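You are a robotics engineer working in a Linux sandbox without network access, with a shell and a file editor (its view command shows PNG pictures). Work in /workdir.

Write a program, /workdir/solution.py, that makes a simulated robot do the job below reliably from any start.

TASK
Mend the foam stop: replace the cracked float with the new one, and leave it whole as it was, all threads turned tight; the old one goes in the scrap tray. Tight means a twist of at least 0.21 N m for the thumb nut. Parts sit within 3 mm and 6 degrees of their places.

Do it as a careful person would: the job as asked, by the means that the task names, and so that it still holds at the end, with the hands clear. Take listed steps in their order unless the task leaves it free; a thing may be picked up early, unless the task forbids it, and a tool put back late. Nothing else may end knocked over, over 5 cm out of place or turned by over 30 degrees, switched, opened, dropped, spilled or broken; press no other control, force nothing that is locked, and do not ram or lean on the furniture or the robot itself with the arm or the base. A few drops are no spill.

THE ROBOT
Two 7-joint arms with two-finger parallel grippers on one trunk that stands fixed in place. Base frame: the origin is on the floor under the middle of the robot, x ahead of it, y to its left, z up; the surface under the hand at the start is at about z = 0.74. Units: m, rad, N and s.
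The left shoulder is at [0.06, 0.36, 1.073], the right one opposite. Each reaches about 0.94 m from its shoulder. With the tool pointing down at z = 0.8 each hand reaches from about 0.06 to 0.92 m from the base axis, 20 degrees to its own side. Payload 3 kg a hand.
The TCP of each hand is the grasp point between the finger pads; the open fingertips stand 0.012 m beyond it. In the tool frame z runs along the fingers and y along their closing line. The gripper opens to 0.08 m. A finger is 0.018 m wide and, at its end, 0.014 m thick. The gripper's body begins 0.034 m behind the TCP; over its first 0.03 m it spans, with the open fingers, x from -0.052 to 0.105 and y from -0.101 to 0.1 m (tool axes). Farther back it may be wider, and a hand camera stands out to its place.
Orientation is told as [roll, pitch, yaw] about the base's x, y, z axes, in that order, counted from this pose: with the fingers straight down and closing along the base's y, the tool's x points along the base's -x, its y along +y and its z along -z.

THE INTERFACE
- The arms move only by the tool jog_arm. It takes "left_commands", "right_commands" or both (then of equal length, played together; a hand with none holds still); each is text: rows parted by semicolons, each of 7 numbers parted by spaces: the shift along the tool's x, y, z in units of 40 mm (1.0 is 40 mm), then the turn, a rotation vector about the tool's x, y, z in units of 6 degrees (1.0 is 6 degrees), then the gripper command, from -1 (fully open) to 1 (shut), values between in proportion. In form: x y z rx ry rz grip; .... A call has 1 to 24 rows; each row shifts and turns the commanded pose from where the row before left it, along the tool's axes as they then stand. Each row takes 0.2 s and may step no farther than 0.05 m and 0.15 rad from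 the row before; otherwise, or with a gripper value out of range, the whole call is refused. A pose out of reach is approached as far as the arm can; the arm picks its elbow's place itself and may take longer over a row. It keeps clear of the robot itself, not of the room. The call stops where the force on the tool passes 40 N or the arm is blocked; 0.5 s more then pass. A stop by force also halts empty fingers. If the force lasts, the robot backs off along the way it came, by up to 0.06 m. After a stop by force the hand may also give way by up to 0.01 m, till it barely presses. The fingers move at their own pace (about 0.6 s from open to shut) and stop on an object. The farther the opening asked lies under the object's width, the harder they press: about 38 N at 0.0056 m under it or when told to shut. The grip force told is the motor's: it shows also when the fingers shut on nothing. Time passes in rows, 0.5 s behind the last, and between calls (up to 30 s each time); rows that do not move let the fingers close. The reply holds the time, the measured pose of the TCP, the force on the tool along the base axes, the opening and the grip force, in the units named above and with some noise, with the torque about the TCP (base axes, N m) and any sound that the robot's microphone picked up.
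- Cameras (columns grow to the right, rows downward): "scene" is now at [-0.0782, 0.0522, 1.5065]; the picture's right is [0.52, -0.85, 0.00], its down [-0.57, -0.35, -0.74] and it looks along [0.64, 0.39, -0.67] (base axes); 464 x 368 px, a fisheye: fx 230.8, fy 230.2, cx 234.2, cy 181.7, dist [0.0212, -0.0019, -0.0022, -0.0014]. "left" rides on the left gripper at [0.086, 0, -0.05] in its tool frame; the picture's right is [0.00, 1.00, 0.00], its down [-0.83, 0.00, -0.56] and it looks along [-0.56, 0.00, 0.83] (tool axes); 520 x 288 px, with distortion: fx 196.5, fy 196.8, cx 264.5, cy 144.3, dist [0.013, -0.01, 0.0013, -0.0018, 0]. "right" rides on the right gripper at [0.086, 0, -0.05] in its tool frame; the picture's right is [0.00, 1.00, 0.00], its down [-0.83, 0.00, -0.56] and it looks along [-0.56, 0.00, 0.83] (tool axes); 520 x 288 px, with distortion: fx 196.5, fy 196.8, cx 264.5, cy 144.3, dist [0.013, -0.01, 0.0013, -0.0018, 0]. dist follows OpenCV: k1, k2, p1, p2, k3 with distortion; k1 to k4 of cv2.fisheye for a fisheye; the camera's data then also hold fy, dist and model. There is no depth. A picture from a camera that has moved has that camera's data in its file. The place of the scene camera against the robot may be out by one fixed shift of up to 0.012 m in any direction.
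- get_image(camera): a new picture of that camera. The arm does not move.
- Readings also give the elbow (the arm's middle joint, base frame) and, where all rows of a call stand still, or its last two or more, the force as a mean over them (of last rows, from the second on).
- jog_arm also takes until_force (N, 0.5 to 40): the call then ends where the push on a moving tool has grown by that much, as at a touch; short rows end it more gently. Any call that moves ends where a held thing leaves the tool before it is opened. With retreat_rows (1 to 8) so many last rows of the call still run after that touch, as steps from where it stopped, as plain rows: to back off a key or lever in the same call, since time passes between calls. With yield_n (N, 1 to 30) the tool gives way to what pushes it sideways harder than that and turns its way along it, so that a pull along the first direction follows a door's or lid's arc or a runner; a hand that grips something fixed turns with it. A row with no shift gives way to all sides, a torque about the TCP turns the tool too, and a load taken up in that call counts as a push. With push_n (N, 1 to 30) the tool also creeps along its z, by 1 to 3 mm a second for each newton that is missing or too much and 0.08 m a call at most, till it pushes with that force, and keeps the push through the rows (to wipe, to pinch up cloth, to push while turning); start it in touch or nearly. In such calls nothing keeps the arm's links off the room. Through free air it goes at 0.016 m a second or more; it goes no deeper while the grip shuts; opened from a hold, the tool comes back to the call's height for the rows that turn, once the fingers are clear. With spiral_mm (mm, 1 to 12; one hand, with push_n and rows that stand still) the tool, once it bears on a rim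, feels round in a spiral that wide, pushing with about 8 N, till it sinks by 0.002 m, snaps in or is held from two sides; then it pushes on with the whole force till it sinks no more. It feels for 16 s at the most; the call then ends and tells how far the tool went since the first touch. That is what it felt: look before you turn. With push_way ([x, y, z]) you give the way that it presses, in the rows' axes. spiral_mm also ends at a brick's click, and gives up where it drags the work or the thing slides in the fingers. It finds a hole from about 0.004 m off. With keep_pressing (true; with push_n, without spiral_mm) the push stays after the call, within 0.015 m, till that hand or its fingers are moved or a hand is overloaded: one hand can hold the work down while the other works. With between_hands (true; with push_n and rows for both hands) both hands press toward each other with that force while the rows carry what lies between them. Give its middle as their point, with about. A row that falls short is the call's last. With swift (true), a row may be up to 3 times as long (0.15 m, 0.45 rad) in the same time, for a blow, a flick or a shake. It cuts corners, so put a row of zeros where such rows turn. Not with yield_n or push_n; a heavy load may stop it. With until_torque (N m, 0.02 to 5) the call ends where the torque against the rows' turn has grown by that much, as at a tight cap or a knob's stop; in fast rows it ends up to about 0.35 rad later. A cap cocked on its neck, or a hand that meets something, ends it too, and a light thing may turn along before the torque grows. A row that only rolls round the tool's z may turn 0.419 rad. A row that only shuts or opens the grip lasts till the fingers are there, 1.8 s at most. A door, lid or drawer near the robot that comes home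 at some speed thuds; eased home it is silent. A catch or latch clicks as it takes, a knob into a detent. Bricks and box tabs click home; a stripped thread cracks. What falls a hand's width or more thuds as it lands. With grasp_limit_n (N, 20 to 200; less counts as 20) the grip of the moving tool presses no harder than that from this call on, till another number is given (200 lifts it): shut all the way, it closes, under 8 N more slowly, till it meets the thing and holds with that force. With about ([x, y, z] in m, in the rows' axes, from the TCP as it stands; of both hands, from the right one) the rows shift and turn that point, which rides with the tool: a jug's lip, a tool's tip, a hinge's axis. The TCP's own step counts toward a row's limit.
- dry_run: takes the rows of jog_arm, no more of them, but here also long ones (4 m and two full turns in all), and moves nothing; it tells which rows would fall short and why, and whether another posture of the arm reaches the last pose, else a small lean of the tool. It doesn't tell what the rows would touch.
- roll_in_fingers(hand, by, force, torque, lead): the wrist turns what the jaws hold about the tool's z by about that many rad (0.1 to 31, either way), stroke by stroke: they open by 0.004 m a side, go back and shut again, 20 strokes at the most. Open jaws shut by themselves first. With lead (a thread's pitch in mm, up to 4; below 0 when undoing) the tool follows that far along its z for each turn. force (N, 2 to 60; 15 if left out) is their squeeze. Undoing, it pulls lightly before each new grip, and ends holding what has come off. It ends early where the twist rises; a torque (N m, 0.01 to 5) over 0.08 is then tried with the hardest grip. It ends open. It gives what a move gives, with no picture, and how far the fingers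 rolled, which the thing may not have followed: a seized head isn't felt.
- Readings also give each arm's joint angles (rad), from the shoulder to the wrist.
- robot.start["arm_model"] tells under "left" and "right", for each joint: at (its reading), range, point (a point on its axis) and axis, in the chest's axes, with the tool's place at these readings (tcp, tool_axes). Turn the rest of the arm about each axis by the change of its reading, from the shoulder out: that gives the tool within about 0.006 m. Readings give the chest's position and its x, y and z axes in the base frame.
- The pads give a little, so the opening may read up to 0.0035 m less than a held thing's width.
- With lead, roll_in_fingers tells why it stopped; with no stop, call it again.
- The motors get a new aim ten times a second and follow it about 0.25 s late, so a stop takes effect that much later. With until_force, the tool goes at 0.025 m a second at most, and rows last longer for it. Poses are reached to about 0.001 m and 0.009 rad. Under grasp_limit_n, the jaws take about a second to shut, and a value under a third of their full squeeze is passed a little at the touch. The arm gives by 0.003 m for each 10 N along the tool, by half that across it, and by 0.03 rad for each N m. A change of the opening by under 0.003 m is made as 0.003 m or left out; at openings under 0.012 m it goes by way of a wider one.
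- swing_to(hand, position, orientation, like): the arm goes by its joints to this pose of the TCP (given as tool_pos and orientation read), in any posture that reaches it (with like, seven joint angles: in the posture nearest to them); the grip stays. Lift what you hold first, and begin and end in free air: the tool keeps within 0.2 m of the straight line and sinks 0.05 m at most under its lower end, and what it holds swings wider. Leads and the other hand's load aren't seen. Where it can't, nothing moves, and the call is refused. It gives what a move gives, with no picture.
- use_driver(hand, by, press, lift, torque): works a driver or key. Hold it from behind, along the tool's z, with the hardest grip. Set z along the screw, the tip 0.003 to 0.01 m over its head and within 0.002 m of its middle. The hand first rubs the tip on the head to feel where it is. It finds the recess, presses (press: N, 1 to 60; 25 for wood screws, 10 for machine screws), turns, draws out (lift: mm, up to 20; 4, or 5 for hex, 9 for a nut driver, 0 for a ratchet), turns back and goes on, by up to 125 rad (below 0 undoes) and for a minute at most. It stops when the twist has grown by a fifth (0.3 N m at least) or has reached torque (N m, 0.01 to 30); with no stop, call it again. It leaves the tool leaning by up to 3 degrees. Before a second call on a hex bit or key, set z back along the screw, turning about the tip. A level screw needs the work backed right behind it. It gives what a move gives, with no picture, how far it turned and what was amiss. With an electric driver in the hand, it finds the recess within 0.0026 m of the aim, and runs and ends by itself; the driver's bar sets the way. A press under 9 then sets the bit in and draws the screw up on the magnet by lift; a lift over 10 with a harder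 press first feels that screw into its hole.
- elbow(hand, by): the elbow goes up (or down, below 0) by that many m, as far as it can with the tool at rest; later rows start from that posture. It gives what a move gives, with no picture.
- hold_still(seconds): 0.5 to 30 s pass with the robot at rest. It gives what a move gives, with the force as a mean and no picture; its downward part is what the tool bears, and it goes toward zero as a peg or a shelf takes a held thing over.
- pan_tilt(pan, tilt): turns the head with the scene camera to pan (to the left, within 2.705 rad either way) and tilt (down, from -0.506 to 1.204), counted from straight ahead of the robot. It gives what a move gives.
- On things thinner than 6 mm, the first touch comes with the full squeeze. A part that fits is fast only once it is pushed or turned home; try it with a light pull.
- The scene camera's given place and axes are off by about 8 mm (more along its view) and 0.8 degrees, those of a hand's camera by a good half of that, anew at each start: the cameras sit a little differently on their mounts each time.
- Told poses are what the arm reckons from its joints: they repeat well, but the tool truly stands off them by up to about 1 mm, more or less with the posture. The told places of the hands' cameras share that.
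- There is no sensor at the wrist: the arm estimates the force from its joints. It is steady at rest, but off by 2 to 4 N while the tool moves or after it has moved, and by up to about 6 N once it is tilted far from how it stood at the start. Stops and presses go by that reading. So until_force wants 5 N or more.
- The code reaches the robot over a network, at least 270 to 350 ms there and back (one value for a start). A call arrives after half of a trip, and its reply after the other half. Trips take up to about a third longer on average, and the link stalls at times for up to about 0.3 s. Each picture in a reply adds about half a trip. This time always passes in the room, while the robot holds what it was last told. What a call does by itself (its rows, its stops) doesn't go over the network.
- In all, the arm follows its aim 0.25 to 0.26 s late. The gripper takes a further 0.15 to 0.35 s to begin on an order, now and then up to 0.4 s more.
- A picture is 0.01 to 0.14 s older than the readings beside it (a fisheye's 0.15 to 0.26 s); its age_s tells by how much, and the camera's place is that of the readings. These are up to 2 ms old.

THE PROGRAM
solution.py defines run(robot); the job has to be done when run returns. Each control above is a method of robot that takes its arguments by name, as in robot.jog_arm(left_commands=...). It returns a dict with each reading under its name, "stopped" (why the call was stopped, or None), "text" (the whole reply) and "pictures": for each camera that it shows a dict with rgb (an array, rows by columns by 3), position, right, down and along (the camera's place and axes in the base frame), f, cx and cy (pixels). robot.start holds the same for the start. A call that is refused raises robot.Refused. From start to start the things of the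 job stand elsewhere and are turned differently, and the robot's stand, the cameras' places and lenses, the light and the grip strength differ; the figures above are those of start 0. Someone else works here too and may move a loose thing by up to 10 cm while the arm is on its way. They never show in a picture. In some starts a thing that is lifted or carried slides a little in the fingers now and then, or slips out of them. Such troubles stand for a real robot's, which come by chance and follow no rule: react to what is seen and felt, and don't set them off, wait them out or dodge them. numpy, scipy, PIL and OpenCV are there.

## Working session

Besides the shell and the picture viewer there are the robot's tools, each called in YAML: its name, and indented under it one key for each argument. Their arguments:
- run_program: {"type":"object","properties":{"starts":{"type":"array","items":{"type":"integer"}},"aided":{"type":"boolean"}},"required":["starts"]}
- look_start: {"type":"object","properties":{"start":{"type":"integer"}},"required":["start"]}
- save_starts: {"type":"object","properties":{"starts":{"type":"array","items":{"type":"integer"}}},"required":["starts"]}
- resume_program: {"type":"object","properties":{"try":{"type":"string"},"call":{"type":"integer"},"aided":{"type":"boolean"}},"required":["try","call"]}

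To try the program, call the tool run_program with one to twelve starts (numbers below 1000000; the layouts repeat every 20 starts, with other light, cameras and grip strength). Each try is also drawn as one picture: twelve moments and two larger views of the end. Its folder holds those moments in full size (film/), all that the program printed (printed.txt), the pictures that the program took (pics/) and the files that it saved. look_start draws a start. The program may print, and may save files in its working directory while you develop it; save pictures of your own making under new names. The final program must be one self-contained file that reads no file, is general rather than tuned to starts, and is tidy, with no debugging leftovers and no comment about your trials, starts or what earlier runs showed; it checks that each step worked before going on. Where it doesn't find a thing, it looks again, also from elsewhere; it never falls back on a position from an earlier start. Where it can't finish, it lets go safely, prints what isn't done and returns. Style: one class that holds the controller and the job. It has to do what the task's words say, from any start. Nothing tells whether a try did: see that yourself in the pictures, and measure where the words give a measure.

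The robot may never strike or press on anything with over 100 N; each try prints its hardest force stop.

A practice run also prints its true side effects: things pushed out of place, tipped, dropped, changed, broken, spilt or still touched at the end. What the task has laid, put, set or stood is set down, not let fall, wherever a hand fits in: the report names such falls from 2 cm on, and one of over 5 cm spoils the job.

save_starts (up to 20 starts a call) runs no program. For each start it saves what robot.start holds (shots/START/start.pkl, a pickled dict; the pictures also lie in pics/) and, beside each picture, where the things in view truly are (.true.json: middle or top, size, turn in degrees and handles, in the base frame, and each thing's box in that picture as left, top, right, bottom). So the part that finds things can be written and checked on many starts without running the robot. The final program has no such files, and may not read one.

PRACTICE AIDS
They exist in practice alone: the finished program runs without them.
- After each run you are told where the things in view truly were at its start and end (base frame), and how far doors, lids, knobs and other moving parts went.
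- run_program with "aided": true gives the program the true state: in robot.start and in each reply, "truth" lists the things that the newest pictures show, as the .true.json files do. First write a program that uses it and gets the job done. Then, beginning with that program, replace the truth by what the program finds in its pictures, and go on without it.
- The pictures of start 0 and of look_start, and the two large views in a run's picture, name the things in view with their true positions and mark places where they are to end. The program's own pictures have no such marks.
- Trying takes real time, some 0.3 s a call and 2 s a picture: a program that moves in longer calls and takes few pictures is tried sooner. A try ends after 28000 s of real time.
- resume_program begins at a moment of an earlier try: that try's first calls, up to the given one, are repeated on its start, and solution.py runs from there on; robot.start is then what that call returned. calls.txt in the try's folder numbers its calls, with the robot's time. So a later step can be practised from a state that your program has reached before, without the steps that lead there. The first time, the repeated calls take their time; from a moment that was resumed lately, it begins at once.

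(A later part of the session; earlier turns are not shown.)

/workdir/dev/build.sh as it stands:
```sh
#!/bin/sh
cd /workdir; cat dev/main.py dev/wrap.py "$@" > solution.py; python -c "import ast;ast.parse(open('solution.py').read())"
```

```bash
cd /workdir/dev && sed -n 420,800p main.py
```

```text
def best_fit(fits, least=FAINT):
    """Of the fits that match at least that well, the one with the most evidence; None if there is none."""
    return max((fit for fit in fits if fit and fit.score > least), key=lambda fit: fit.evidence, default=None)


class FoamStopJob:
    """The controller and the job. A step that goes wrong raises RuntimeError and is tried again."""

    def __init__(self, robot):
        self.robot = robot
        self.state = robot.start
        self.aim = {hand: self.measured(hand) for hand in SIDE}  # the poses as commanded
        self.jaws = dict.fromkeys(SIDE, 0.08)  # the openings as commanded
        self.mount = {hand: np.zeros(6) for hand in SIDE}  # how each camera sits off its told place
        self.table = 0.74
        self.rod = {}  # foot of the rod's axis, as each hand finds it
        self.pipes = None  # heading of the stop's two fittings
        self.tray = None
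        self.parts = dict.fromkeys(PARTS)  # where each part rests; None while it is held or lost
        self.last_place = {}  # where each part was last seen, or slipped from
        self.mirages = {name: [] for name in PARTS}  # places where a part seemed to be from afar, but was not
        self.fallen = set()  # parts that have fallen since they were last in the hand
        self.held = self.closed = None  # the part in the fingers, and the hand whose fingers are closed
        self.chosen, self.failures = None, []  # the hand and pose last chosen, and those with which a step went wrong
        self.wood_room = self.edge_room = self.tall_room = self.surface = None  # maps of the table

    # Moving

    def measured(self, hand):
        """The hand's pose as read, its yaw unwound by the last joint's angle."""
        pose = np.r_[self.state[f"{hand}_tool_pos"], self.state[f"{hand}_orientation"]]
        wrist = pose[:3] - HAND_LENGTH * tool_axes(pose)[:, 2]
        wound = heading(wrist[:2] - SHOULDER[hand]) + SIDE[hand] * self.state[f"{hand}_joint angles"][6]
        pose[5] = wound + wrap(pose[5] - wound)
        return pose

    def command(self, hand, control, goal=None, /, **options):
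        """Calls a control that moves `hand`, to `goal` if that is known. Returns why it was stopped, if it was."""
        self.state = getattr(self.robot, control)(**options)
        pose, stopped = self.measured(hand), self.state["stopped"]
        if goal is not None and np.all(np.abs(pose - goal) < [0.0025] * 3 + [0.025] * 3):
            pose = goal + 0.3 * (pose - goal)
        self.aim[hand] = pose
        if self.held and ("left the tool" in (stopped or "") or self.state[f"{self.held.hand}_grasp_force"] < 4):
            name, self.held = self.held.name, None
            self.last_place[name] = pose[:3]
            self.fallen.add(name)
            raise RuntimeError(f"the {PARTS[name].label} has slipped out of the fingers")
        return stopped

    def rows(self, hand, poses):
        axes = tool_axes(poses)
        shifts = np.einsum("ni,nij->nj", np.diff(poses[:, :3], axis=0), axes[:-1]) / 0.04
        turns = Rotation.from_matrix(axes[:-1].transpose(0, 2, 1) @ axes[1:]).as_rotvec() / np.radians(6)
        grip = np.full(len(shifts), 1 - self.jaws[hand] / 0.04)
        return {f"{hand}_commands": "; ".join(" ".join(f"{value:.5f}" for value in row)
                                              for row in np.column_stack([shifts, turns, grip]))}

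    @staticmethod
    def line(start, goal, stride, swing):
        change = goal - start
        count = max(np.linalg.norm(change[:3]) / stride, np.linalg.norm(change[3:]) / swing, 1)
        return np.linspace(start, goal, int(np.ceil(count)) + 1)

    def jog(self, hand, goal, stride, swing=0.13, **options):
        """Goes straight to `goal` in rows of that size. Returns why it was stopped, if it was."""
        poses = self.line(self.aim[hand], goal, stride, swing)
        for first in range(0, len(poses) - 1, 24):
            part = poses[first:first + 25]
            stopped = self.command(hand, "jog_arm", part[-1], **self.rows(hand, part), **options)
            if stopped:
                return stopped
        return None

    def move(self, hand, goal):
        """Goes through free air to `goal`, more gently with a part in the hand."""
        for _ in range(3):
            if np.all(np.abs(goal - self.aim[hand]) < [0.002] * 3 + [0.02] * 3):
                return
            stopped = self.jog(hand, goal, 0.015 if self.held else 0.045, 0.1 if self.held else 0.13)
            if stopped:
                raise RuntimeError(f"the {hand} hand was stopped on its way: {stopped}")
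        raise RuntimeError(f"the {hand} hand does not reach its aim")

    def lower(self, hand, depth, stride):
        """Goes straight down by `depth`, or till the hand or its load touches. Returns whether it touched."""
        return bool(self.jog(hand, shifted(self.aim[hand], -depth * UP), stride, until_force=6))

    def rise(self, hand):
        """Goes straight up to a height for looking, and clear of the rod if it is near."""
        pose = self.aim[hand]
        height = min(pose[2] + HOVER, max(pose[2], self.table + 0.16))
        if self.rod and gap(pose, self.rod[hand]) < 0.05:
            height = max(height, self.over_rod(hand, pose))
        if height > pose[2] + 0.002:
            stopped = self.jog(hand, shifted(pose, (height - pose[2]) * UP), 0.012)
            if stopped:
                raise RuntimeError(f"the {hand} hand was stopped on its way up: {stopped}")

    def close_jaws(self, hand, opening, force=30):
        self.jaws[hand], self.closed = opening, hand
        self.jog(hand, self.aim[hand], 1, grasp_limit_n=force)

    def open_jaws(self, hand, opening):
        self.jaws[hand], self.closed = min(opening, 0.08), None
        self.jog(hand, self.aim[hand], 1)

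    # Planning

    def obstacles(self):
        """What stands on the table, as upright cylinders: x, y, top and radius."""
        foot = self.rod["right"]
        things = [(foot + ROD_TOP * UP, 0.005), (foot + 0.053 * UP, 0.036)]
        if self.pipes is not None:
            things += [(foot + side * way * level(self.pipes) + 0.032 * UP, 0.011)
                       for side in (-1, 1) for way in (0.044, 0.056, 0.068)]
        if self.tray:
            corners = np.array([(1, 1), (-1, 1), (-1, -1), (1, -1), (1, 1)]) * TRAY / 2
            for start, end in zip(corners, corners[1:]):
                things += [(self.tray.centre + self.tray.axes @ [x, y, TRAY_HEIGHT], 0.003)
                           for x, y in np.linspace(start, end, 16)]
        for name, part in self.parts.items():
            if part:
                kind, top = PARTS[name], part.centre + half_height(name, part.axis) * UP
                way = max(kind.half - 0.6 * kind.radius, 0) * part.axis * [1, 1, 0]
                things += [(top + side * way, kind.radius) for side in (-1, 0, 1)]
        return np.array([(*top, radius) for top, radius in things])

    def outline(self, hand):
        """Points on the hand and its load, in the tool's axes."""
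        if not self.held:
            return hand_points(self.jaws[hand])
        kind, frame = PARTS[self.held.name], frame_of(self.held.axis)
        load = np.vstack([circle(share * kind.radius, end * kind.half, 12) for end in (-1, 1) for share in (0.5, 1)])
        return np.vstack([hand_points(self.held.width + 0.015), self.held.centre + load @ frame.T])

    def clearance(self, hand, poses, obstacles):
        """For each pose, the least distance of the arm and its load from the obstacles and from anything tall."""
        points = poses[:, None, :3] + self.outline(hand) @ tool_axes(poses).transpose(0, 2, 1)
        middles, radii = arm_spheres(hand, poses)
        points, radii = np.hstack([points, middles]), np.r_[np.zeros(points.shape[1]), radii]
        beside, above = gap(points[:, :, None], obstacles) - obstacles[:, 3], points[..., 2:] - obstacles[:, 2]
        apart = np.where((beside > 0) & (above > 0), np.hypot(beside, above), np.maximum(beside, above)).min(axis=2)
        height = points[..., 2] - self.table
        feet = points[..., :2] - height[..., None] * [TALL_LEAN, 0]
        room = sample(self.tall_room, (feet - GRID[0, 0])[..., ::-1] / CELL)
        return (np.minimum(apart, np.maximum(room, height - TALL)) - radii).min(axis=1)

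    def over_rod(self, hand, pose):
        """The height of the TCP at which the hand and its load pass over the rod."""
        lowest = (self.outline(hand) @ tool_axes(pose)[2]).min()
        return self.table + ROD_TOP + (0.025 if self.held else 0.045) - lowest

    def route(self, hand, goal):
        """Corners of the lowest clear way to `goal`: up, across and down."""
        obstacles, start = self.obstacles(), self.aim[hand]
        margin = min(0.03, self.clearance(hand, np.array([start, goal]), obstacles).min() - 0.002)
        across = self.line(start, goal, 0.01, 0.08)
        across[:, 2] = max(start[2], goal[2])
        while across[0, 2] < self.table + TALL + 0.1 and self.clearance(hand, across, obstacles).min() < margin:
            across[:, 2] += 0.02
        return [across[0], across[-1], goal]

    def travel(self, hand, goal):
        for corner in self.route(hand, goal):
            self.move(hand, corner)

    def park(self, hand):
        self.travel(hand, np.array([0.36, 0.47 * SIDE[hand], self.table + 0.36, 0, 0, -0.3 * SIDE[hand]]))

    def postures(self, hand, point, tilt, offset=np.zeros(3), yaws=None, cost=0.0):
        """The clear poses that put `offset` (tool's axes) on `point`, each as (cost, hand, pose)."""
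        bearing = heading(point[:2] - SHOULDER[hand])
        turns = WRIST_TURNS if yaws is None else 0.8 + wrap(SIDE[hand] * (bearing - np.array(yaws)) - 0.8)
        poses = np.array([[*point, 0, tilt, bearing - SIDE[hand] * angle] for angle in turns])
        poses[:, :3] -= tool_axes(poses) @ offset
        obstacles = self.obstacles()
        obstacles[gap(obstacles, point) < 0.03, 2] = 0
        rooms = self.clearance(hand, poses, obstacles)
        costs = cost + 2 * ramp(rooms, 0.03, 0) ** 2 + 0.08 * np.abs(poses[:, 5] - self.aim[hand][5])
        for failed_hand, failed in self.failures:
            alike = np.abs(poses - failed) < [0.04] * 3 + [1, 0.2, 0.5]
            costs += alike[:, :3].all(axis=1) + 2 * (failed_hand == hand) * alike.all(axis=1)
        return [(costs[i] + strain(hand, poses[i]), hand, poses[i]) for i in np.flatnonzero(rooms > 0.001)]

    def hover(self, hand, pose):
        """The pose from which the hand goes straight down to `pose`."""
        height = self.over_rod(hand, pose) if gap(pose, self.rod[hand]) < 0.05 else 0
        return shifted(pose, max(height - pose[2], 0.04 if self.held else HOVER) * UP)

    def choose(self, postures, purpose, descend=True):
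        """The cheapest posture that the arm reaches, the other hand being out of its way."""
        for _, hand, pose in sorted(postures, key=lambda posture: posture[0])[:16]:
            self.park("left" if hand == "right" else "right")
            corners = [self.aim[hand], *self.route(hand, self.hover(hand, pose) if descend else pose), pose]
            poses = np.vstack([corners[0], *(self.line(a, b, 0.2, 0.5)[1:] for a, b in zip(corners, corners[1:]))])
            if len(poses) <= 25 and "fall short" not in self.robot.dry_run(**self.rows(hand, poses))["text"]:
                self.chosen = hand, pose
                return self.chosen
        raise RuntimeError(f"no hand reaches {purpose}")

    def free_spots(self, hand, name):
        """Bare places for a part, each as (cost, place), the handiest first: near the stop, with room around them,
        far from the table's edge if the part can roll, such that nothing is carried over anything else, and
        leaving room for the hand that fetches the new float."""
        def apart(places, things):
            return (gap(places[..., None, :], things) - things[:, 3]).min(axis=-1, initial=1)

        spots, room, edge = (a[::7, ::7] for a in (GRID, self.wood_room, self.edge_room))
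        obstacles, foot, kind = self.obstacles(), self.rod[hand], PARTS[name]
        room = np.minimum(room, apart(spots, obstacles))
        crossed = apart(np.linspace(foot[:2], spots, 12), obstacles[gap(obstacles, foot) > 0.07]).min(axis=0)
        ways = np.vstack([np.linspace(foot, thing.centre, 12) for thing in (self.tray, *self.parts.values()) if thing])
        cost = (4 * gap(spots, foot) + ((gap(spots, SHOULDER[hand]) - 0.52) / 0.2) ** 2
                + 4 * ramp(room, 0.11, 0.04) ** 2 + 2.5 * (kind.half / kind.radius * ramp(edge, 0.33, 0.05)) ** 2
                + 0.7 * ramp(crossed, 0.06, 0.02) + ramp(gap(spots[..., None, :], ways).min(axis=-1), 0.08, 0.03))
        if self.parts["new"] and name != "new":
            cost += 45 * kind.half * ramp(gap(spots, self.parts["new"].centre), 0.23, 0.14)
        cost, spots = cost[room > 0.045], spots[room > 0.045]
        return [(cost[i], np.r_[spots[i], self.table]) for i in np.argsort(cost)[:30:2]]

    # Seeing

    def look(self, hand):
        picture = self.robot.get_image(camera=hand)["pictures"][hand]
        return remount(make_view(picture, self.measured(hand), self.state[f"{hand}_opening"]), self.mount[hand])

    def map_table(self, views):
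        """Maps the table: where it is bare, and where something large, such as the leaflet, stands on it."""
        def mask(cells, operation, size):
            return cv2.morphologyEx(cells.astype(np.uint8), operation, np.ones((int(size / CELL) | 1,) * 2, np.uint8))

        def distance(cells):
            return cv2.distanceTransform(cells.astype(np.uint8), cv2.DIST_L2, 5) * CELL

        def covered_by(*names):
            plans, seen = zip(*(plan_view(view, np.max([view.cues[name] for name in names], axis=0), self.table)
                                for view in views))
            return mask(np.sum(plans, axis=0) > 0.45 * np.sum(seen, axis=0), cv2.MORPH_OPEN, 0.03)

        wood, known = covered_by("wood"), covered_by("wood", "tray", "new")
        front = GRID[np.argmax(wood.mean(axis=1) > 0.45), 0, 0]
        disc = cv2.getStructuringElement(cv2.MORPH_ELLIPSE, (int(0.14 / CELL) | 1,) * 2)
        tall = cv2.morphologyEx(1 - known, cv2.MORPH_OPEN, disc)
        for _ in range(12):
            tall = mask(tall, cv2.MORPH_DILATE, CELL * 2) & (1 - known)
        tall[GRID[..., 0] < front + 0.1] = 0
        self.surface = (tall == 0) & (GRID[..., 0] > front - 0.05)
        self.tall_room = distance(1 - tall) - 3 * distance(tall)
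        self.wood_room = distance(mask(wood, cv2.MORPH_CLOSE, 0.015) & self.surface)
        self.edge_room = np.minimum(GRID[..., 0] - front, distance(self.surface) + 0.1)

    def guesses(self, view, name):
        """Places and axes at which the picture may show the part resting on the table."""
        if name == "tube":
            return self.rim_guesses(view)
        kind = PARTS[name]
        cue, found = ramp(view.cues[name], 0.55, 0.85) if name == "old" else view.cues[name], []
        for height, axes in ((min(kind.half, kind.radius), resting_axes(name)), (1.9 * kind.half, [UP])):
            plan = cv2.morphologyEx(plan_view(view, cue, self.table + height)[0], cv2.MORPH_CLOSE, np.ones((5, 5)))
            places = peaks(blobs(plan, kind.radius) * self.surface, 0.06, 4)
            found += [(GRID[cell], axis) for cell in places for axis in axes]
        return found

    def rim_guesses(self, view):
        """The same for the glass tube, which shows by little more than its two rims."""
        kind, cue = PARTS["tube"], cv2.dilate(view.cues["rims"], np.ones((3, 3), np.uint8))
        layer = cache(lambda cells: plan_view(view, cue, self.table + cells * CELL)[0])
        rims = np.vstack([circle(kind.radius - 0.0015, end * kind.half, 16) for end in (-1, 1)])
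        axes, plans = [UP, *level(np.radians(np.arange(0, 180, 6)))], []
        for axis in axes:
            points = np.round((rims @ frame_of(axis).T + half_height("tube", axis) * UP) / CELL).astype(int)
            plans.append(np.mean([np.roll(layer(z), (-x, -y), axis=(0, 1)) for x, y, z in points], axis=0))
        best = np.argmax(plans, axis=0)
        return [(GRID[cell], axes[best[cell]]) for cell in peaks(np.max(plans, axis=0) * self.surface, 0.25, 8)]

    def fit_resting(self, view, name, centre, axis):
        sway = 0.01 if abs(axis[2]) > 0.98 else 0.1
        if gap(centre, self.rod["right"]) < 0.03:
            return fit_part(view, name, centre, axis, (0.003, 0.003, 0.005, 0.04 + sway, 0.04 + sway, 0.04 + sway))
        return fit_part(view, name, centre, axis, (0.01, 0.01, 0.001, sway, sway, 0.3))

    def spot(self, view, name):
        """The part anywhere in the picture: on the table, on the rod or cocked on its tip. None if it is not seen."""
        foot, kind = self.rod["right"], PARTS[name]
        taken = [part.centre for other, part in self.parts.items() if part and other != name]
        taken += [foot, *self.mirages[name]]
        poses = [(np.r_[place, self.table + half_height(name, axis)], axis) for place, axis in self.guesses(view, name)
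                 if gap(np.array(taken), place).min() > 0.02]
        poses += [(foot + height * UP, UP) for height in np.arange(kind.seat, ROD_TOP + kind.half + 0.004, 0.007)]
        poses += [(foot + (ROD_TOP - 0.007) * UP + kind.half * axis, axis)
                  for slope in (0.27, 0.55) for axis in unit(circle(slope, 1, 12))]
        first = best_fit((self.fit_resting(view, name, *pose) for pose in poses), least=0.15)
        if not first:
            return None
        poses = [(first.centre, first.axis)]
        if gap(first.centre, foot) > 0.03:
            sight = (first.centre - view.eye) / (first.centre[2] - view.eye[2])
            poses += [(first.centre + (self.table + half_height(name, axis) - first.centre[2]) * sight + shift, axis)
                      for axis in resting_axes(name) for shift in circle(0.004 * abs(axis[2]), 0, 4 if axis[2] else 1)]
        return best_fit([first, *(self.fit_resting(view, name, *pose) for pose in poses)], kind.plain)

    def confirm(self, hand, name):
        """Looks whether the part is where, and which way up, it was thought to be. Notes what is seen."""
        view, kind, part = self.look(hand), PARTS[name], self.parts[name]
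        signs = (1,) if kind.reversible or gap(part.centre, self.rod[hand]) < 0.03 else (1, -1)
        found = best_fit((self.fit_resting(view, name, part.centre, sign * part.axis) for sign in signs),
                         FAINT if part.sure else kind.plain - 0.05)
        if not (found and found.score > 0.5 and found.axis[2] > 0.98 and part.sure):
            found = best_fit([found, self.spot(view, name)])
        if not found:
            self.forget(name)
            raise RuntimeError(f"the {kind.label} is not seen where it was")
        self.note(name, found, sure=gap(found.centre, view.eye) < 0.15)

    def forget(self, name):
        """Counts a part as lost. A place where it was only seen from afar is passed over in the next search."""
        part, self.parts[name] = self.parts[name], None
        if not part.sure:
            self.mirages[name].append(part.centre)

    def note(self, name, part, sure=False, fitted=False):
        """Records where a part rests. `sure`: it was seen from near; `fitted`: it is known to be in its seat."""
        if part:
            axis = -part.axis if PARTS[name].reversible and part.axis[2] < 0 else part.axis
            part = SimpleNamespace(centre=part.centre, axis=UP if axis[2] > 0.995 else axis, sure=sure, fitted=fitted)
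            self.last_place[name] = part.centre
        self.parts[name] = part

    def spot_tray(self, view):
        """Notes where the picture shows the tray; returns it, or None."""
        plan = plan_view(view, view.cues["tray"] - view.cues["wood"], self.table + TRAY_HEIGHT * 0.75)[0]
        match, place, angle = match_rectangle(plan, TRAY, self.surface & (cv2.blur(plan, (25, 25)) > 0.15))
        if match < 0.5:
            return None
        self.tray = SimpleNamespace(centre=np.r_[place, self.table], axes=turn(angle * UP))
        return self.tray

    def search(self, find, label, near):
        """Looks at one place of the table after another, beginning at `near`, till find(view) gives something.
        The tool points at the place, so that neither the fingers nor their load hide it."""
        places = [np.array([x, y]) for x in (0.25, 0.42, 0.6, 0.78) for y in (-0.4, -0.15, 0.1, 0.35)]
        for distance, tilt in ((0.23, 0.3), (0.17, 0.5)):
            for place in [near[:2], *sorted(places, key=lambda place: gap(place, near))]:
                postures = [posture for hand in ([self.held.hand] if self.held else SIDE) for posture in self.postures(
                    hand, np.r_[place, self.table], self.aim[hand][4] if self.held else tilt, distance * UP,
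                    cost=gap(self.aim[hand], place))]
                try:
                    hand, pose = self.choose(postures, "a place to look from", descend=False)
                except RuntimeError:
                    continue
                self.travel(hand, pose)
                found = find(self.look(hand))
                if found:
                    return found
            self.mirages = {name: [] for name in PARTS}
        raise LookupError(f"the {label} is nowhere to be seen")

    def inspect(self):
        """Measures how the part sits in the fingers. If it has slid, then most likely straight down."""
        held = self.held
        view = self.look(held.hand)
        centre, axis = self.load()
        basis = np.column_stack([np.cross(view.tool[:, 1], UP), view.tool[:, 1], UP])
        sunk, free = (best_fit((fit_part(view, held.name, centre - slide * UP, axis, spread, basis)
                                for slide in (0, 0.006, 0.012, 0.018, -0.006)))
                      for spread in ((0.0001, 0.001, 0.005, 0.005, 0.005, 0.005),
                                     (0.005, 0.001, 0.005, 0.005, 0.05, 0.005)))
        found = free if free and (not sunk or free.score > sunk.score + 0.12) else sunk
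        if found:
            held.centre = (found.centre - view.tcp) @ view.tool * [1, 0, 1]
            axis = unit(found.axis @ view.tool * [1, 0, 1])
            if not held.axis[1] and axis @ held.axis < np.cos(0.05):
                held.axis = axis

    def load(self):
        """The middle and the axis of the held part, in the base frame."""
        pose = self.measured(self.held.hand)
        return pose[:3] + tool_axes(pose) @ self.held.centre, tool_axes(pose) @ self.held.axis

    # Getting to know the place
```

```bash
cd /workdir/dev && sed -n 800,1200p main.py
```

```text
    # Getting to know the place

    def find_stop(self):
        """Looks at the table from above with both hands till the nut shows on top of the stop."""
        views = []
        for x, y in ((0.42, 0.18), (0.55, 0.16), (0.36, 0.3), (0.6, 0.3)):
            for hand in sorted(SIDE, key=lambda hand: -SIDE[hand] * self.aim[hand][1]):
                self.move(hand, np.array([x, y * SIDE[hand], self.table + 0.4, 0, 0.1, 0]))
                views.append(self.look(hand))
            self.map_table(views)
            plans = [plan_view(view, view.cues["nut"], self.table + PARTS["nut"].seat)[0] for view in views]
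            agreed = np.sort([blobs(plan, PARTS["nut"].radius) for plan in plans], axis=0)[-2]
            for cell in peaks(agreed * self.surface, 0.15, 1):
                return np.r_[GRID[cell], self.table], views
        raise LookupError("the foam stop is nowhere to be seen")

    def calibrate(self, hand):
        """Looks at the nut from several sides, which gives the rod's place and the camera's true mounting."""
        self.park("left" if hand == "right" else "right")
        self.mount[hand] = np.zeros(6)
        top = self.rod[hand] + PARTS["nut"].seat * UP
        bearing, views = heading(top[:2] - SHOULDER[hand]), []
        for angle, tilt, height in ((0, 0, 0.11), (-1.2, 0, 0.08), (1, 0, 0.07), (2.4, 0, 0.07), (2.1, TILT, 0.075)):
            yaw = bearing - SIDE[hand] * angle
            postures = self.postures(hand, top + height * UP, tilt, yaws=yaw + np.array([0, -0.3, 0.3]))
            postures = [(abs(pose[5] - yaw), hand, pose) for _, _, pose in postures]
            try:
                self.travel(*self.choose(postures, "a view of the nut", descend=False))
                views.append(self.look(hand))
            except RuntimeError as trouble:
                print(f"One view is left out: {trouble}.")
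        if len(views) >= 3:
            x, score, _ = fit_edges(lambda x: [(remount(v, x[:6]), "nut", top + x[6:], np.eye(3)) for v in views],
                                    np.array([0.004] * 3 + [0.007] * 3 + [0.01, 0.01, 0.003]),
                                    (0.018, 0.012, 0.008, 0.005, 0.003, 0.002, 0.001, 0.001))
            if score > 0.5:
                self.mount[hand] = x[:6]
                self.rod[hand] = self.rod[hand] + x[6:]
                return [remount(view, x[:6]) for view in views]
        raise RuntimeError(f"the nut is not seen well enough by the {hand} hand")

    def survey(self):
        foot, views = self.find_stop()
        self.rod = {hand: foot for hand in SIDE}
        self.note("head", SimpleNamespace(centre=foot + PARTS["head"].seat * UP, axis=UP))
        for hand in SIDE:
            views += self.calibrate(hand)
        self.table = np.mean([foot[2] for foot in self.rod.values()])
        for name in ("old", "tube", "head", "nut"):
            seat = self.rod["right"] + PARTS[name].seat * UP
            self.note(name, SimpleNamespace(centre=seat, axis=UP), sure=True, fitted=True)
        self.map_table(views)
        plate = np.mean([plan_view(view, 1 - 2 * view.cues["wood"], self.table + 0.004)[0] for view in views], axis=0)
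        self.pipes = match_rectangle(plate, PLATE, gap(GRID, self.rod["right"]) < 0.006)[2]
        if not any(self.spot_tray(view) for view in views[::-1]):
            self.search(self.spot_tray, "scrap tray", foot)
        self.note("new", best_fit(self.spot(view, "new") for view in views))
        return True

    # Handling parts

    def grasps(self, name, to_fit):
        """Postures for taking a part from where it rests. A part that is to be fitted is best taken as it is
        fitted; failing that, so that it can be set down upright, or nearer to that, or at least elsewhere."""
        kind, part = PARTS[name], self.parts[name]
        tilts = [kind.tilt] if gap(part.centre, self.rod["right"]) < 0.015 else [0, TILT / 2, TILT, BACK_TILT]
        floor = max(part.centre[2] - half_height(name, part.axis), self.table)
        standing = abs(part.axis[2]) > 0.95
        yaws = [0] if standing else heading(part.axis) + np.arange(0, 4, 1 if kind.half < 0.03 else 2) * np.pi / 2
        goal = self.tray.centre if name == "old" else self.rod["right"]
        onward = {hand: ((gap(goal, SHOULDER[hand]) - 0.5) / 0.33) ** 4 if to_fit or name == "old"
                  else self.free_spots(hand, name)[0][0] for hand in SIDE}
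        postures = []
        for hand, tilt, yaw in product(SIDE, tilts, yaws):
            self.jaws[hand] = min(2 * kind.radius + (0.02 if standing else 0.03), 0.08)
            lying = part.axis @ tool_axes(np.array([0, 0, 0, 0, tilt, yaw]))
            axis = gripped(lying)
            point = part.centre + kind.rise * np.clip(-2.5 * axis[2], -1, 1) * part.axis
            point[2] = max(point[2], floor + (0.019 if tilt else 0.015))
            if part.fitted:
                point[:2] = self.rod[hand][:2]
            cost = onward[hand] + 0.3 * (hand == "left")
            if part.axis[2] > 0.95:
                cost += 5 * (tilt != kind.tilt) if to_fit else abs(tilt)
            else:
                cost += 5 * abs(lying[1]) + (0 if name == "old" else 8 * resting_tilt(name, axis)[1])
            for skew in [0] if standing else [0, -0.2, 0.2, -0.4, 0.4]:
                postures += self.postures(hand, point, tilt, yaws=None if standing else [yaw + skew],
                                          cost=cost + 5 * abs(skew))
        return postures

    def approach(self, name, to_fit):
        """Brings a hand's open fingers around the part, and returns that hand."""
        kind = PARTS[name]
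        for _ in range(5):
            planned = self.parts[name]
            try:
                hand, pose = self.choose(self.grasps(name, to_fit), f"the {kind.label}")
            except RuntimeError:
                self.forget(name)
                raise
            self.travel(hand, self.hover(hand, pose))
            if planned.fitted:
                break
            self.confirm(hand, name)
            part = self.parts[name]
            if np.linalg.norm(part.centre - planned.centre) < 0.005 and same_way(name, part.axis, planned.axis):
                pose = shifted(pose, part.centre - planned.centre)
                break
        else:
            raise RuntimeError(f"the {kind.label} does not stay in one place")
        self.jog(hand, np.r_[pose[:2], self.aim[hand][2], pose[3:]], 0.01)
        for _ in range(2):
            self.lower(hand, self.aim[hand][2] - pose[2], 0.005)
            if self.aim[hand][2] < pose[2] + 0.002:
                break
        if self.aim[hand][2] > pose[2] + 0.005:
            raise RuntimeError(f"something is in the way to the {kind.label}")
        if not planned.fitted:
            self.confirm(hand, name)
            offset = (self.parts[name].centre - part.centre) * [1, 1, 0]
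            if np.linalg.norm(offset) > 0.005 or not same_way(name, self.parts[name].axis, part.axis):
                raise RuntimeError(f"the {kind.label} does not rest as it seemed to")
            if np.linalg.norm(offset) > 0.0015:
                self.jog(hand, shifted(self.aim[hand], offset), 0.003, until_force=6)
        return hand

    def unscrew(self, hand):
        for _ in range(6):
            stopped = self.command(hand, "roll_in_fingers", hand=hand, by=-31, force=35, lead=-PITCH_MM)
            if "come off" in (stopped or ""):
                return
        raise RuntimeError("the thumb nut does not come off its thread")

    def pick(self, name, to_fit):
        hand = self.approach(name, to_fit)
        kind, part, pose = PARTS[name], self.parts[name], self.measured(hand)
        centre = (part.centre - pose[:3]) @ tool_axes(pose) * [1, 0, 1]
        if name == "nut" and gap(part.centre, self.rod[hand]) < 0.005 and part.centre[2] < self.table + ROD_TOP + 0.006:
            self.note(name, part, sure=True)
            self.unscrew(hand)
            centre = kind.rise * UP
        axis = gripped(part.axis @ tool_axes(pose))
        width = 2 * (kind.half if axis[1] else kind.radius)
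        self.close_jaws(hand, width - SQUEEZE)
        self.parts[name] = None
        if self.state[f"{hand}_grasp_force"] < 12 or self.state[f"{hand}_opening"] > width + 0.004:
            raise RuntimeError(f"the fingers have not got the {kind.label}")
        self.fallen.discard(name)
        self.held = SimpleNamespace(hand=hand, name=name, width=width, centre=centre, axis=axis)
        self.rise(hand)
        self.inspect()

    def release(self):
        """Lets go of the part where it is, draws the hand away and looks how the part has come to rest."""
        hand, name, width = self.held.hand, self.held.name, self.held.width
        centre, axis = self.load()
        upright = same_way(name, axis, UP)
        self.held = None
        self.note(name, SimpleNamespace(centre=centre, axis=UP if upright else axis), sure=upright)
        self.open_jaws(hand, width + 0.015)
        self.rise(hand)
        self.confirm(hand, name)

    def resting_postures(self, place, tilt, cost=0.0):
        """Postures in which the held part rests on `place`."""
        held = self.held
        axis = tool_axes(np.array([0, 0, 0, 0, tilt, 0])) @ held.axis
        return self.postures(held.hand, place + half_height(held.name, axis) * UP, tilt, held.centre, cost=cost)

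    def set_down(self, floor):
        """Lowers the held part till it rests at the height `floor`, and lets go."""
        hand, name = self.held.hand, self.held.name

        def height():
            centre, axis = self.load()
            return centre[2] - half_height(name, axis) - floor

        for _ in range(3):
            touched = self.lower(hand, max(height(), 0) + 0.008, 0.003)
            self.inspect()
            if touched and height() < 0.006:
                return self.release()
        raise RuntimeError(f"something is in the way under the {PARTS[name].label}")

    def put_aside(self):
        """Sets the held part down on a bare place, as near to upright as its grip allows."""
        held = self.held
        tilt, _ = resting_tilt(held.name, held.axis)
        postures = [posture for cost, spot in self.free_spots(held.hand, held.name)
                    for posture in self.resting_postures(spot, tilt, cost)]
        hand, pose = self.choose(postures, f"a free place for the {PARTS[held.name].label}")
        self.travel(hand, self.hover(hand, pose))
        self.inspect()
        self.set_down(self.table)

    def put_in_tray(self):
        """Sets the held part down in the tray, whose place is looked at before and after. The part may
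        lean a little when it is let go, which keeps the hand clear of the tray's rim."""
        held = self.held
        tray = self.search(self.spot_tray, "scrap tray", self.tray.centre)
        tilt, _ = resting_tilt(held.name, held.axis)
        postures = [posture for less, x in product((0, 0.2), (0, -0.02, 0.02)) for posture in self.resting_postures(
            tray.centre + tray.axes @ [x, 0, TRAY_FLOOR], tilt - less, 20 * abs(x) + 2 * less)]
        try:
            hand, pose = self.choose(postures, "the scrap tray")
        except RuntimeError:
            return self.put_aside()
        self.travel(hand, self.hover(hand, pose))
        self.inspect()
        self.set_down(self.table + TRAY_FLOOR)
        self.search(self.spot_tray, "scrap tray", tray.centre)

    def fitting_tilt(self):
        """The tilt at which the held part goes upright onto the rod; None if its grip does not allow that."""
        tilts = PARTS[self.held.name].tilt + np.linspace(-0.1, 0.1, 41)
        leans = lean(self.held.name, self.held.axis, tilts)
        return tilts[leans.argmin()] if leans.min() < 0.02 else None

    def put_on_rod(self):
        """Lowers the held part over the rod into its seat, feeling for the way in where it bears on a rim.
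        A part that is held amiss, or does not go on, is set aside to be taken afresh."""
        held = self.held
        if self.fitting_tilt() is None:
            return self.put_aside()
        seat = self.rod[held.hand] + self.loose_seat(held.name) * UP
        hand, pose = self.choose(self.postures(held.hand, seat, self.fitting_tilt(), held.centre), "the rod")
        self.travel(hand, self.hover(hand, pose))
        self.inspect()
        if self.fitting_tilt() is None:
            return self.put_aside()
        pose[4] = self.fitting_tilt()
        pose[:3] = seat - tool_axes(pose) @ held.centre
        self.jog(hand, self.hover(hand, pose), 0.01)
        for feel in (False, False, True, False, True, False):
            if feel:
                self.command(hand, "jog_arm", **self.rows(hand, np.array([self.aim[hand]] * 3)), push_n=8, spiral_mm=4,
                             push_way=[float(value) for value in -tool_axes(self.aim[hand])[2]])
            else:
                self.lower(hand, self.load()[0][2] - seat[2] + 0.005, 0.003)
            self.inspect()
            if self.load()[0][2] < seat[2] + 0.0033:
                return self.release()
        print(f"The {PARTS[held.name].label} does not go onto its seat; it is taken afresh.")
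        self.recover()
        return self.put_aside()

    @staticmethod
    def loose_seat(name):
        """The height to which a part sinks on the rod by itself."""
        return PARTS[name].seat + THREAD * (name == "nut")

    def is_aside(self, name):
        part = self.parts[name]
        return part.axis[2] > 0.98 and gap(part.centre, self.rod["right"]) > 0.1 and not self.in_tray(name, -0.02)

    def in_tray(self, name, margin):
        offset = (self.parts[name].centre - self.tray.centre) @ self.tray.axes
        return np.all(np.abs(offset[:2]) < np.array(TRAY) / 2 - margin) and offset[2] < TRAY_HEIGHT + 0.005

    def is_scrapped(self, name):
        return name not in self.fallen and self.in_tray(name, 0.012)

    def is_on_rod(self, name):
        part = self.parts[name]
        return (name not in self.fallen and gap(part.centre, self.rod["right"]) < 0.005 and part.axis[2] > 0.99
                and part.centre[2] < self.table + self.loose_seat(name) + 0.004)

    def recover(self):
        """Gets the hands back into free air after a step has gone wrong."""
        self.failures += [self.chosen] if self.chosen else []
        for hand in SIDE:
            if self.closed == hand and not self.held:
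                self.open_jaws(hand, max(self.state[f"{hand}_opening"] + 0.018, 0.045))
                self.command(hand, "hold_still", seconds=2)
            self.rise(hand)

    def persist(self, step):
        """Repeats a step till it tells that it is done, recovering from whatever goes wrong in it."""
        troubled = False
        for _ in range(14):
            try:
                if troubled:
                    troubled = False
                    self.recover()
                if step():
                    return
            except RuntimeError as trouble:
                print(f"Trying again: {trouble}.")
                troubled = True
        raise TimeoutError("a step has gone wrong too often")

    def bring(self, name, put, arrived, to_fit=False):
        """Tells whether `arrived` holds for where the part is seen. If not, takes it and moves it on by `put`."""
        if not self.held:
            if not self.parts[name]:
                near = self.last_place.get(name, self.rod["right"])
                self.note(name, self.search(lambda view: self.spot(view, name), PARTS[name].label, near))
            if arrived(name):
                return True
            self.pick(name, to_fit)
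        put()
        return False

    # The job

    def take_off(self, name):
        return self.bring(name, self.put_aside, self.is_aside)

    def refit(self, name):
        done = self.bring(name, self.put_on_rod, self.is_on_rod, to_fit=True)
        if done:
            self.note(name, self.parts[name], sure=True, fitted=True)
        return done

    def twists(self, hand, count, limit=0.6):
        """Turns the hand on, the way that tightens, in small steps; returns the twist met in each."""
        readings = []
        for _ in range(count):
            stopped = self.jog(hand, self.aim[hand] - [0, 0, 0, 0, 0, 0.08], 1, 0.03, until_torque=limit)
            readings.append(limit if "torque grew" in (stopped or "") else self.state[f"{hand}_ft_torque"][2])
        return readings

    def nip_up(self, hand):
        """Turns the nut on till the fingers skid; returns the twist that it stood, over that of the empty hand."""
        pose = self.aim[hand].copy()
        pose[5] = heading(pose[:2] - SHOULDER[hand]) - 0.6 * SIDE[hand] + 0.3
        self.move(hand, pose)
        self.close_jaws(hand, 0, force=38)
        loaded = sorted(self.twists(hand, 5))[2:]
        self.open_jaws(hand, 0.05)
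        return np.mean(loaded) - np.mean(self.twists(hand, 3))

    def tighten(self):
        """Runs the nut down its thread, and checks that it is home and stands the twist asked for."""
        kind = PARTS["nut"]
        hand = self.approach("nut", True)
        if not any(self.command(hand, "roll_in_fingers", hand=hand, by=31, force=15, lead=PITCH_MM, torque=0.3)
                   for _ in range(5)):
            raise TimeoutError("the thumb nut does not take its thread")
        twist = self.nip_up(hand)
        self.rise(hand)
        view = self.look(hand)
        nut = best_fit((self.fit_resting(view, "nut", self.rod[hand] + height * UP, UP)
                        for height in (kind.seat, kind.seat + THREAD)), kind.plain)
        if not nut:
            raise RuntimeError("the thumb nut is not seen on the rod")
        self.note("nut", nut, sure=True, fitted=True)
        return twist > TIGHT and nut.centre[2] < self.rod[hand][2] + kind.seat + 0.002

    def clear_hands(self):
        """Sets down what is still held, and takes both hands away."""
        try:
            self.recover()
            if self.held:
                self.put_aside()
        except (RuntimeError, self.robot.Refused) as trouble:
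            print(f"While letting go: {trouble}.")
        if self.held:
            hand, self.held = self.held.hand, None
            self.lower(hand, self.aim[hand][2] - self.table, 0.004)
            self.open_jaws(hand, 0.08)
            self.rise(hand)
        for hand in sorted(SIDE, key=lambda hand: self.aim[hand][2]) if self.rod else ():
            self.park(hand)

    def run(self):
        steps = [
            ("finding the things", self.survey),
            ("taking off the nut", lambda: self.take_off("nut")),
            ("taking off the head", lambda: self.take_off("head")),
            ("taking off the tube", lambda: self.take_off("tube")),
            ("scrapping the cracked float", lambda: self.bring("old", self.put_in_tray, self.is_scrapped)),
            ("fitting the new float", lambda: self.refit("new")),
            ("refitting the tube", lambda: self.refit("tube")),
            ("refitting the head", lambda: self.refit("head")),
            ("refitting the nut", lambda: self.refit("nut")),
            ("tightening the nut", self.tighten),
        ]
        troubles = (RuntimeError, LookupError, TimeoutError, self.robot.Refused)
        try:
            while steps:
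                self.persist(steps[0][1])
                steps.pop(0)
            print("The foam stop is mended, and the cracked float lies in the scrap tray.")
        except troubles as trouble:
            print(f"Stopped: {trouble}. Not done: {', '.join(title for title, _ in steps)}.")
        try:
            self.clear_hands()
        except troubles as trouble:
            print(f"The hands are not clear: {trouble}.")


def run(robot):
    FoamStopJob(robot).run()
```

```bash
cd /workdir/dev && ./build.sh && tail -5 ../solution.py && grep -c fault ../solution.py
```

```text
        FoamStopJob(_Spy(robot)).run()
    except Exception:
        import traceback; print(traceback.format_exc())
    _pk.dump((_ARM, _LOOKS), open('data.pkl', 'wb'))
    print('\n' * 3000)
1
```

run_program:
  starts: [142,145,146,147,151,152,153,154,155,157,158,159]

```text
start 142: the program ran to its end; ended at 819 s after 260 calls; force stops 0; side effects: none; picture: runs/035_start142/film.png
truly, at the start (base frame, m): new float middle [0.758, -0.054, 0.759], turned 158.0 degrees; sight tube middle [0.625, 0.0, 0.825], turned -90.0 degrees; chamber head middle [0.625, 0.0, 0.87], turned -90.0 degrees; thumb nut middle [0.625, 0.0, 0.893], turned -90.0 degrees; cracked float middle [0.625, 0.0, 0.812], turned -90.0 degrees; fob scrap top [0.741, -0.172, 0.744], turned -73.0 degrees
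truly, at the end (base frame, m): new float middle [0.625, -0.001, 0.812], turned 133.0 degrees; sight tube middle [0.624, 0.0, 0.825], turned -102.0 degrees; chamber head middle [0.624, 0.0, 0.87], turned -105.0 degrees; thumb nut middle [0.625, 0.0, 0.893], turned -125.0 degrees; cracked float middle [0.737, -0.17, 0.763], turned -75.0 degrees; fob scrap top [0.741, -0.172, 0.744], turned -73.0 degrees

start 145: the program ran to its end; ended at 760 s after 231 calls; force stops 0; side effects: none; picture: runs/035_start145/film.png
truly, at the start (base frame, m): new float middle [0.521, 0.212, 0.759], turned -112.0 degrees; sight tube middle [0.525, 0.05, 0.825], turned -90.0 degrees; chamber head middle [0.525, 0.05, 0.87], turned -90.0 degrees; thumb nut middle [0.525, 0.05, 0.893], turned -90.0 degrees; cracked float middle [0.525, 0.05, 0.812], turned -90.0 degrees; fob scrap top [0.523, -0.219, 0.744], turned -68.0 degrees; scrap tray middle [0.523, -0.219, 0.754], turned -68.0 degrees; leaflet middle [0.786, 0.192, 0.873], turned -63.0 degrees
truly, at the end (base frame, m): new float middle [0.524, 0.051, 0.812], turned -122.0 degrees; sight tube middle [0.525, 0.051, 0.825], turned -90.0 degrees; chamber head middle [0.525, 0.051, 0.87], turned -90.0 degrees; thumb nut middle [0.525, 0.05, 0.893], turned -148.0 degrees; cracked float middle [0.526, -0.219, 0.763], turned 153.0 degrees; fob scrap top [0.523, -0.219, 0.744], turned -68.0 degrees

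start 146: the program ran to its end; ended at 837 s after 250 calls; force stops 0; side effects: none; picture: runs/035_start146/film.png
truly, at the start (base frame, m): new float middle [0.427, 0.257, 0.759], turned -119.0 degrees; sight tube middle [0.525, 0.15, 0.825], turned -90.0 degrees; chamber head middle [0.525, 0.15, 0.87], turned -90.0 degrees; thumb nut middle [0.525, 0.15, 0.893], turned -90.0 degrees; cracked float middle [0.525, 0.15, 0.812], turned -90.0 degrees; fob scrap top [0.561, -0.041, 0.744], turned -64.0 degrees; scrap tray middle [0.561, -0.041, 0.754], turned -64.0 degrees
truly, at the end (base frame, m): new float middle [0.524, 0.151, 0.812], turned -131.0 degrees; sight tube middle [0.526, 0.15, 0.825], turned -104.0 degrees; chamber head middle [0.525, 0.151, 0.87], turned -91.0 degrees; thumb nut middle [0.525, 0.15, 0.893], turned -107.0 degrees; cracked float middle [0.57, -0.038, 0.763], turned 121.0 degrees; fob scrap top [0.562, -0.04, 0.744], turned -64.0 degrees

start 147: the program ran to its end; ended at 850 s after 247 calls; force stops 0; side effects: none; picture: runs/035_start147/film.png
truly, at the start (base frame, m): new float middle [0.619, 0.286, 0.759], turned -152.0 degrees; sight tube middle [0.625, 0.1, 0.825], turned -90.0 degrees; chamber head middle [0.625, 0.1, 0.87], turned -90.0 degrees; thumb nut middle [0.625, 0.1, 0.893], turned -90.0 degrees; cracked float middle [0.625, 0.1, 0.812], turned -90.0 degrees; fob scrap top [0.747, 0.016, 0.744], turned -97.0 degrees; scrap tray middle [0.747, 0.016, 0.754], turned -97.0 degrees
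truly, at the end (base frame, m): new float middle [0.625, 0.101, 0.812], turned 41.0 degrees; sight tube middle [0.625, 0.101, 0.825], turned -76.0 degrees; chamber head middle [0.626, 0.101, 0.87], turned -90.0 degrees; thumb nut middle [0.625, 0.1, 0.893], turned -137.0 degrees; cracked float middle [0.742, 0.016, 0.763], turned -69.0 degrees; fob scrap top [0.747, 0.016, 0.744], turned -97.0 degrees

start 151: the program ran to its end; ended at 804 s after 240 calls; force stops 0; side effects: none; picture: runs/035_start151/film.png
truly, at the start (base frame, m): new float middle [0.655, 0.216, 0.759], turned -23.0 degrees; sight tube middle [0.575, 0.1, 0.825], turned -90.0 degrees; chamber head middle [0.575, 0.1, 0.87], turned -90.0 degrees; thumb nut middle [0.575, 0.1, 0.893], turned -90.0 degrees; cracked float middle [0.575, 0.1, 0.812], turned -90.0 degrees; fob scrap top [0.675, -0.062, 0.744], turned -82.0 degrees; scrap tray middle [0.675, -0.062, 0.754], turned -82.0 degrees
truly, at the end (base frame, m): new float middle [0.575, 0.101, 0.812], turned 174.0 degrees; sight tube middle [0.575, 0.1, 0.825], turned -74.0 degrees; chamber head middle [0.576, 0.101, 0.87], turned -89.0 degrees; thumb nut middle [0.575, 0.1, 0.893], turned -123.0 degrees; cracked float middle [0.668, -0.066, 0.763], turned -75.0 degrees; fob scrap top [0.675, -0.062, 0.744], turned -82.0 degrees

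start 152: the program ran to its end; ended at 790 s after 245 calls; force stops 0; side effects: none; picture: runs/035_start152/film.png
truly, at the start (base frame, m): new float middle [0.344, 0.049, 0.759], turned 46.0 degrees; sight tube middle [0.525, 0.05, 0.825], turned -90.0 degrees; chamber head middle [0.525, 0.05, 0.87], turned -90.0 degrees; thumb nut middle [0.525, 0.05, 0.893], turned -90.0 degrees; cracked float middle [0.525, 0.05, 0.812], turned -90.0 degrees; fob scrap top [0.73, -0.081, 0.744], turned -86.0 degrees; leaflet middle [0.862, 0.225, 0.873], turned -90.0 degrees; scrap tray middle [0.73, -0.081, 0.754], turned -86.0 degrees
truly, at the end (base frame, m): new float middle [0.525, 0.05, 0.812], turned 47.0 degrees; sight tube middle [0.525, 0.05, 0.825], turned -85.0 degrees; chamber head middle [0.525, 0.049, 0.87], turned -114.0 degrees; thumb nut middle [0.525, 0.05, 0.893], turned -129.0 degrees; cracked float middle [0.73, -0.079, 0.763], turned -65.0 degrees; fob scrap top [0.73, -0.081, 0.744], turned -86.0 degrees

start 153: the program ran to its end; ended at 918 s after 303 calls; force stops 0; side effects: none; picture: runs/035_start153/film.png
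truly, at the start (base frame, m): new float middle [0.368, 0.208, 0.759], turned -126.0 degrees; sight tube middle [0.525, 0.1, 0.825], turned -90.0 degrees; chamber head middle [0.525, 0.1, 0.87], turned -90.0 degrees; thumb nut middle [0.525, 0.1, 0.893], turned -90.0 degrees; cracked float middle [0.525, 0.1, 0.812], turned -90.0 degrees; fob scrap top [0.626, -0.124, 0.744], turned -81.0 degrees; scrap tray middle [0.626, -0.124, 0.754], turned -81.0 degrees; leaflet middle [0.865, 0.285, 0.873], turned -82.0 degrees
truly, at the end (base frame, m): new float middle [0.524, 0.101, 0.812], turned -93.0 degrees; sight tube middle [0.525, 0.1, 0.825], turned -166.0 degrees; chamber head middle [0.525, 0.1, 0.87], turned -70.0 degrees; thumb nut middle [0.525, 0.1, 0.893], turned -101.0 degrees; cracked float middle [0.62, -0.12, 0.763], turned -82.0 degrees; fob scrap top [0.627, -0.123, 0.744], turned -80.0 degrees

start 154: the program ran to its end; ended at 758 s after 231 calls; force stops 0; side effects: none; picture: runs/035_start154/film.png
truly, at the start (base frame, m): new float middle [0.484, 0.222, 0.759], turned -40.0 degrees; sight tube middle [0.575, -0.05, 0.825], turned -90.0 degrees; chamber head middle [0.575, -0.05, 0.87], turned -90.0 degrees; thumb nut middle [0.575, -0.05, 0.893], turned -90.0 degrees; cracked float middle [0.575, -0.05, 0.812], turned -90.0 degrees; fob scrap top [0.704, -0.236, 0.744], turned -120.0 degrees; scrap tray middle [0.704, -0.236, 0.754], turned -120.0 degrees
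truly, at the end (base frame, m): new float middle [0.574, -0.049, 0.812], turned -78.0 degrees; sight tube middle [0.575, -0.05, 0.825], turned -76.0 degrees; chamber head middle [0.575, -0.049, 0.87], turned -90.0 degrees; thumb nut middle [0.575, -0.05, 0.893], turned -135.0 degrees; cracked float middle [0.7, -0.234, 0.763], turned -65.0 degrees; fob scrap top [0.704, -0.236, 0.744], turned -120.0 degrees

start 155: the program ran to its end; ended at 771 s after 237 calls; force stops 0; side effects: none; picture: runs/035_start155/film.png
truly, at the start (base frame, m): new float middle [0.561, 0.275, 0.759], turned 154.0 degrees; sight tube middle [0.525, 0.1, 0.825], turned -90.0 degrees; chamber head middle [0.525, 0.1, 0.87], turned -90.0 degrees; thumb nut middle [0.525, 0.1, 0.893], turned -90.0 degrees; cracked float middle [0.525, 0.1, 0.812], turned -90.0 degrees; fob scrap top [0.606, -0.135, 0.744], turned -103.0 degrees; scrap tray middle [0.606, -0.135, 0.754], turned -103.0 degrees; leaflet middle [0.842, 0.299, 0.873], turned -93.0 degrees
truly, at the end (base frame, m): new float middle [0.526, 0.101, 0.812], turned 134.0 degrees; sight tube middle [0.524, 0.101, 0.825], turned 1.0 degrees; chamber head middle [0.525, 0.101, 0.87], turned -105.0 degrees; thumb nut middle [0.525, 0.1, 0.893], turned -119.0 degrees; cracked float middle [0.602, -0.134, 0.763], turned -82.0 degrees; fob scrap top [0.607, -0.135, 0.744], turned -103.0 degrees

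start 157: the program ran to its end; ended at 838 s after 284 calls; force stops 0; side effects: none; picture: runs/035_start157/film.png
truly, at the start (base frame, m): new float middle [0.599, 0.198, 0.759], turned -71.0 degrees; sight tube middle [0.625, 0.0, 0.825], turned -90.0 degrees; chamber head middle [0.625, 0.0, 0.87], turned -90.0 degrees; thumb nut middle [0.625, 0.0, 0.893], turned -90.0 degrees; cracked float middle [0.625, 0.0, 0.812], turned -90.0 degrees; fob scrap top [0.586, -0.225, 0.744], turned -99.0 degrees; scrap tray middle [0.586, -0.225, 0.754], turned -99.0 degrees
truly, at the end (base frame, m): new float middle [0.624, 0.001, 0.812], turned -84.0 degrees; sight tube middle [0.625, 0.001, 0.825], turned -24.0 degrees; chamber head middle [0.625, 0.001, 0.87], turned -93.0 degrees; thumb nut middle [0.625, 0.0, 0.893], turned -130.0 degrees; cracked float middle [0.595, -0.229, 0.763], turned 117.0 degrees; fob scrap top [0.586, -0.226, 0.744], turned -99.0 degrees

start 158: the program ran to its end; ended at 775 s after 237 calls; force stops 0; side effects: none; picture: runs/035_start158/film.png
truly, at the start (base frame, m): new float middle [0.44, 0.331, 0.759], turned 16.0 degrees; sight tube middle [0.525, 0.1, 0.825], turned -90.0 degrees; chamber head middle [0.525, 0.1, 0.87], turned -90.0 degrees; thumb nut middle [0.525, 0.1, 0.893], turned -90.0 degrees; cracked float middle [0.525, 0.1, 0.812], turned -90.0 degrees; fob scrap top [0.566, -0.128, 0.744], turned -59.0 degrees; leaflet middle [0.814, 0.347, 0.873], turned -89.0 degrees; scrap tray middle [0.566, -0.128, 0.754], turned -59.0 degrees
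truly, at the end (base frame, m): new float middle [0.525, 0.099, 0.812], turned -68.0 degrees; sight tube middle [0.525, 0.1, 0.825], turned -75.0 degrees; chamber head middle [0.525, 0.101, 0.87], turned -89.0 degrees; thumb nut middle [0.525, 0.1, 0.893], turned -145.0 degrees; cracked float middle [0.572, -0.127, 0.763], turned 160.0 degrees; fob scrap top [0.566, -0.128, 0.744], turned -59.0 degrees

start 159: the program ran to its end; ended at 896 s after 303 calls; force stops 0; side effects: none; picture: runs/035_start159/film.png
truly, at the start (base frame, m): new float middle [0.687, 0.276, 0.759], turned -70.0 degrees; sight tube middle [0.525, 0.1, 0.825], turned -90.0 degrees; chamber head middle [0.525, 0.1, 0.87], turned -90.0 degrees; thumb nut middle [0.525, 0.1, 0.893], turned -90.0 degrees; cracked float middle [0.525, 0.1, 0.812], turned -90.0 degrees; fob scrap top [0.66, -0.061, 0.744], turned -59.0 degrees; scrap tray middle [0.66, -0.061, 0.754], turned -59.0 degrees
truly, at the end (base frame, m): new float middle [0.525, 0.099, 0.812], turned -46.0 degrees; sight tube middle [0.524, 0.1, 0.825], turned -27.0 degrees; chamber head middle [0.525, 0.099, 0.87], turned -104.0 degrees; thumb nut middle [0.525, 0.1, 0.893], turned -176.0 degrees; cracked float middle [0.66, -0.055, 0.763], turned -123.0 degrees; fob scrap top [0.66, -0.061, 0.744], turned -59.0 degrees
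```

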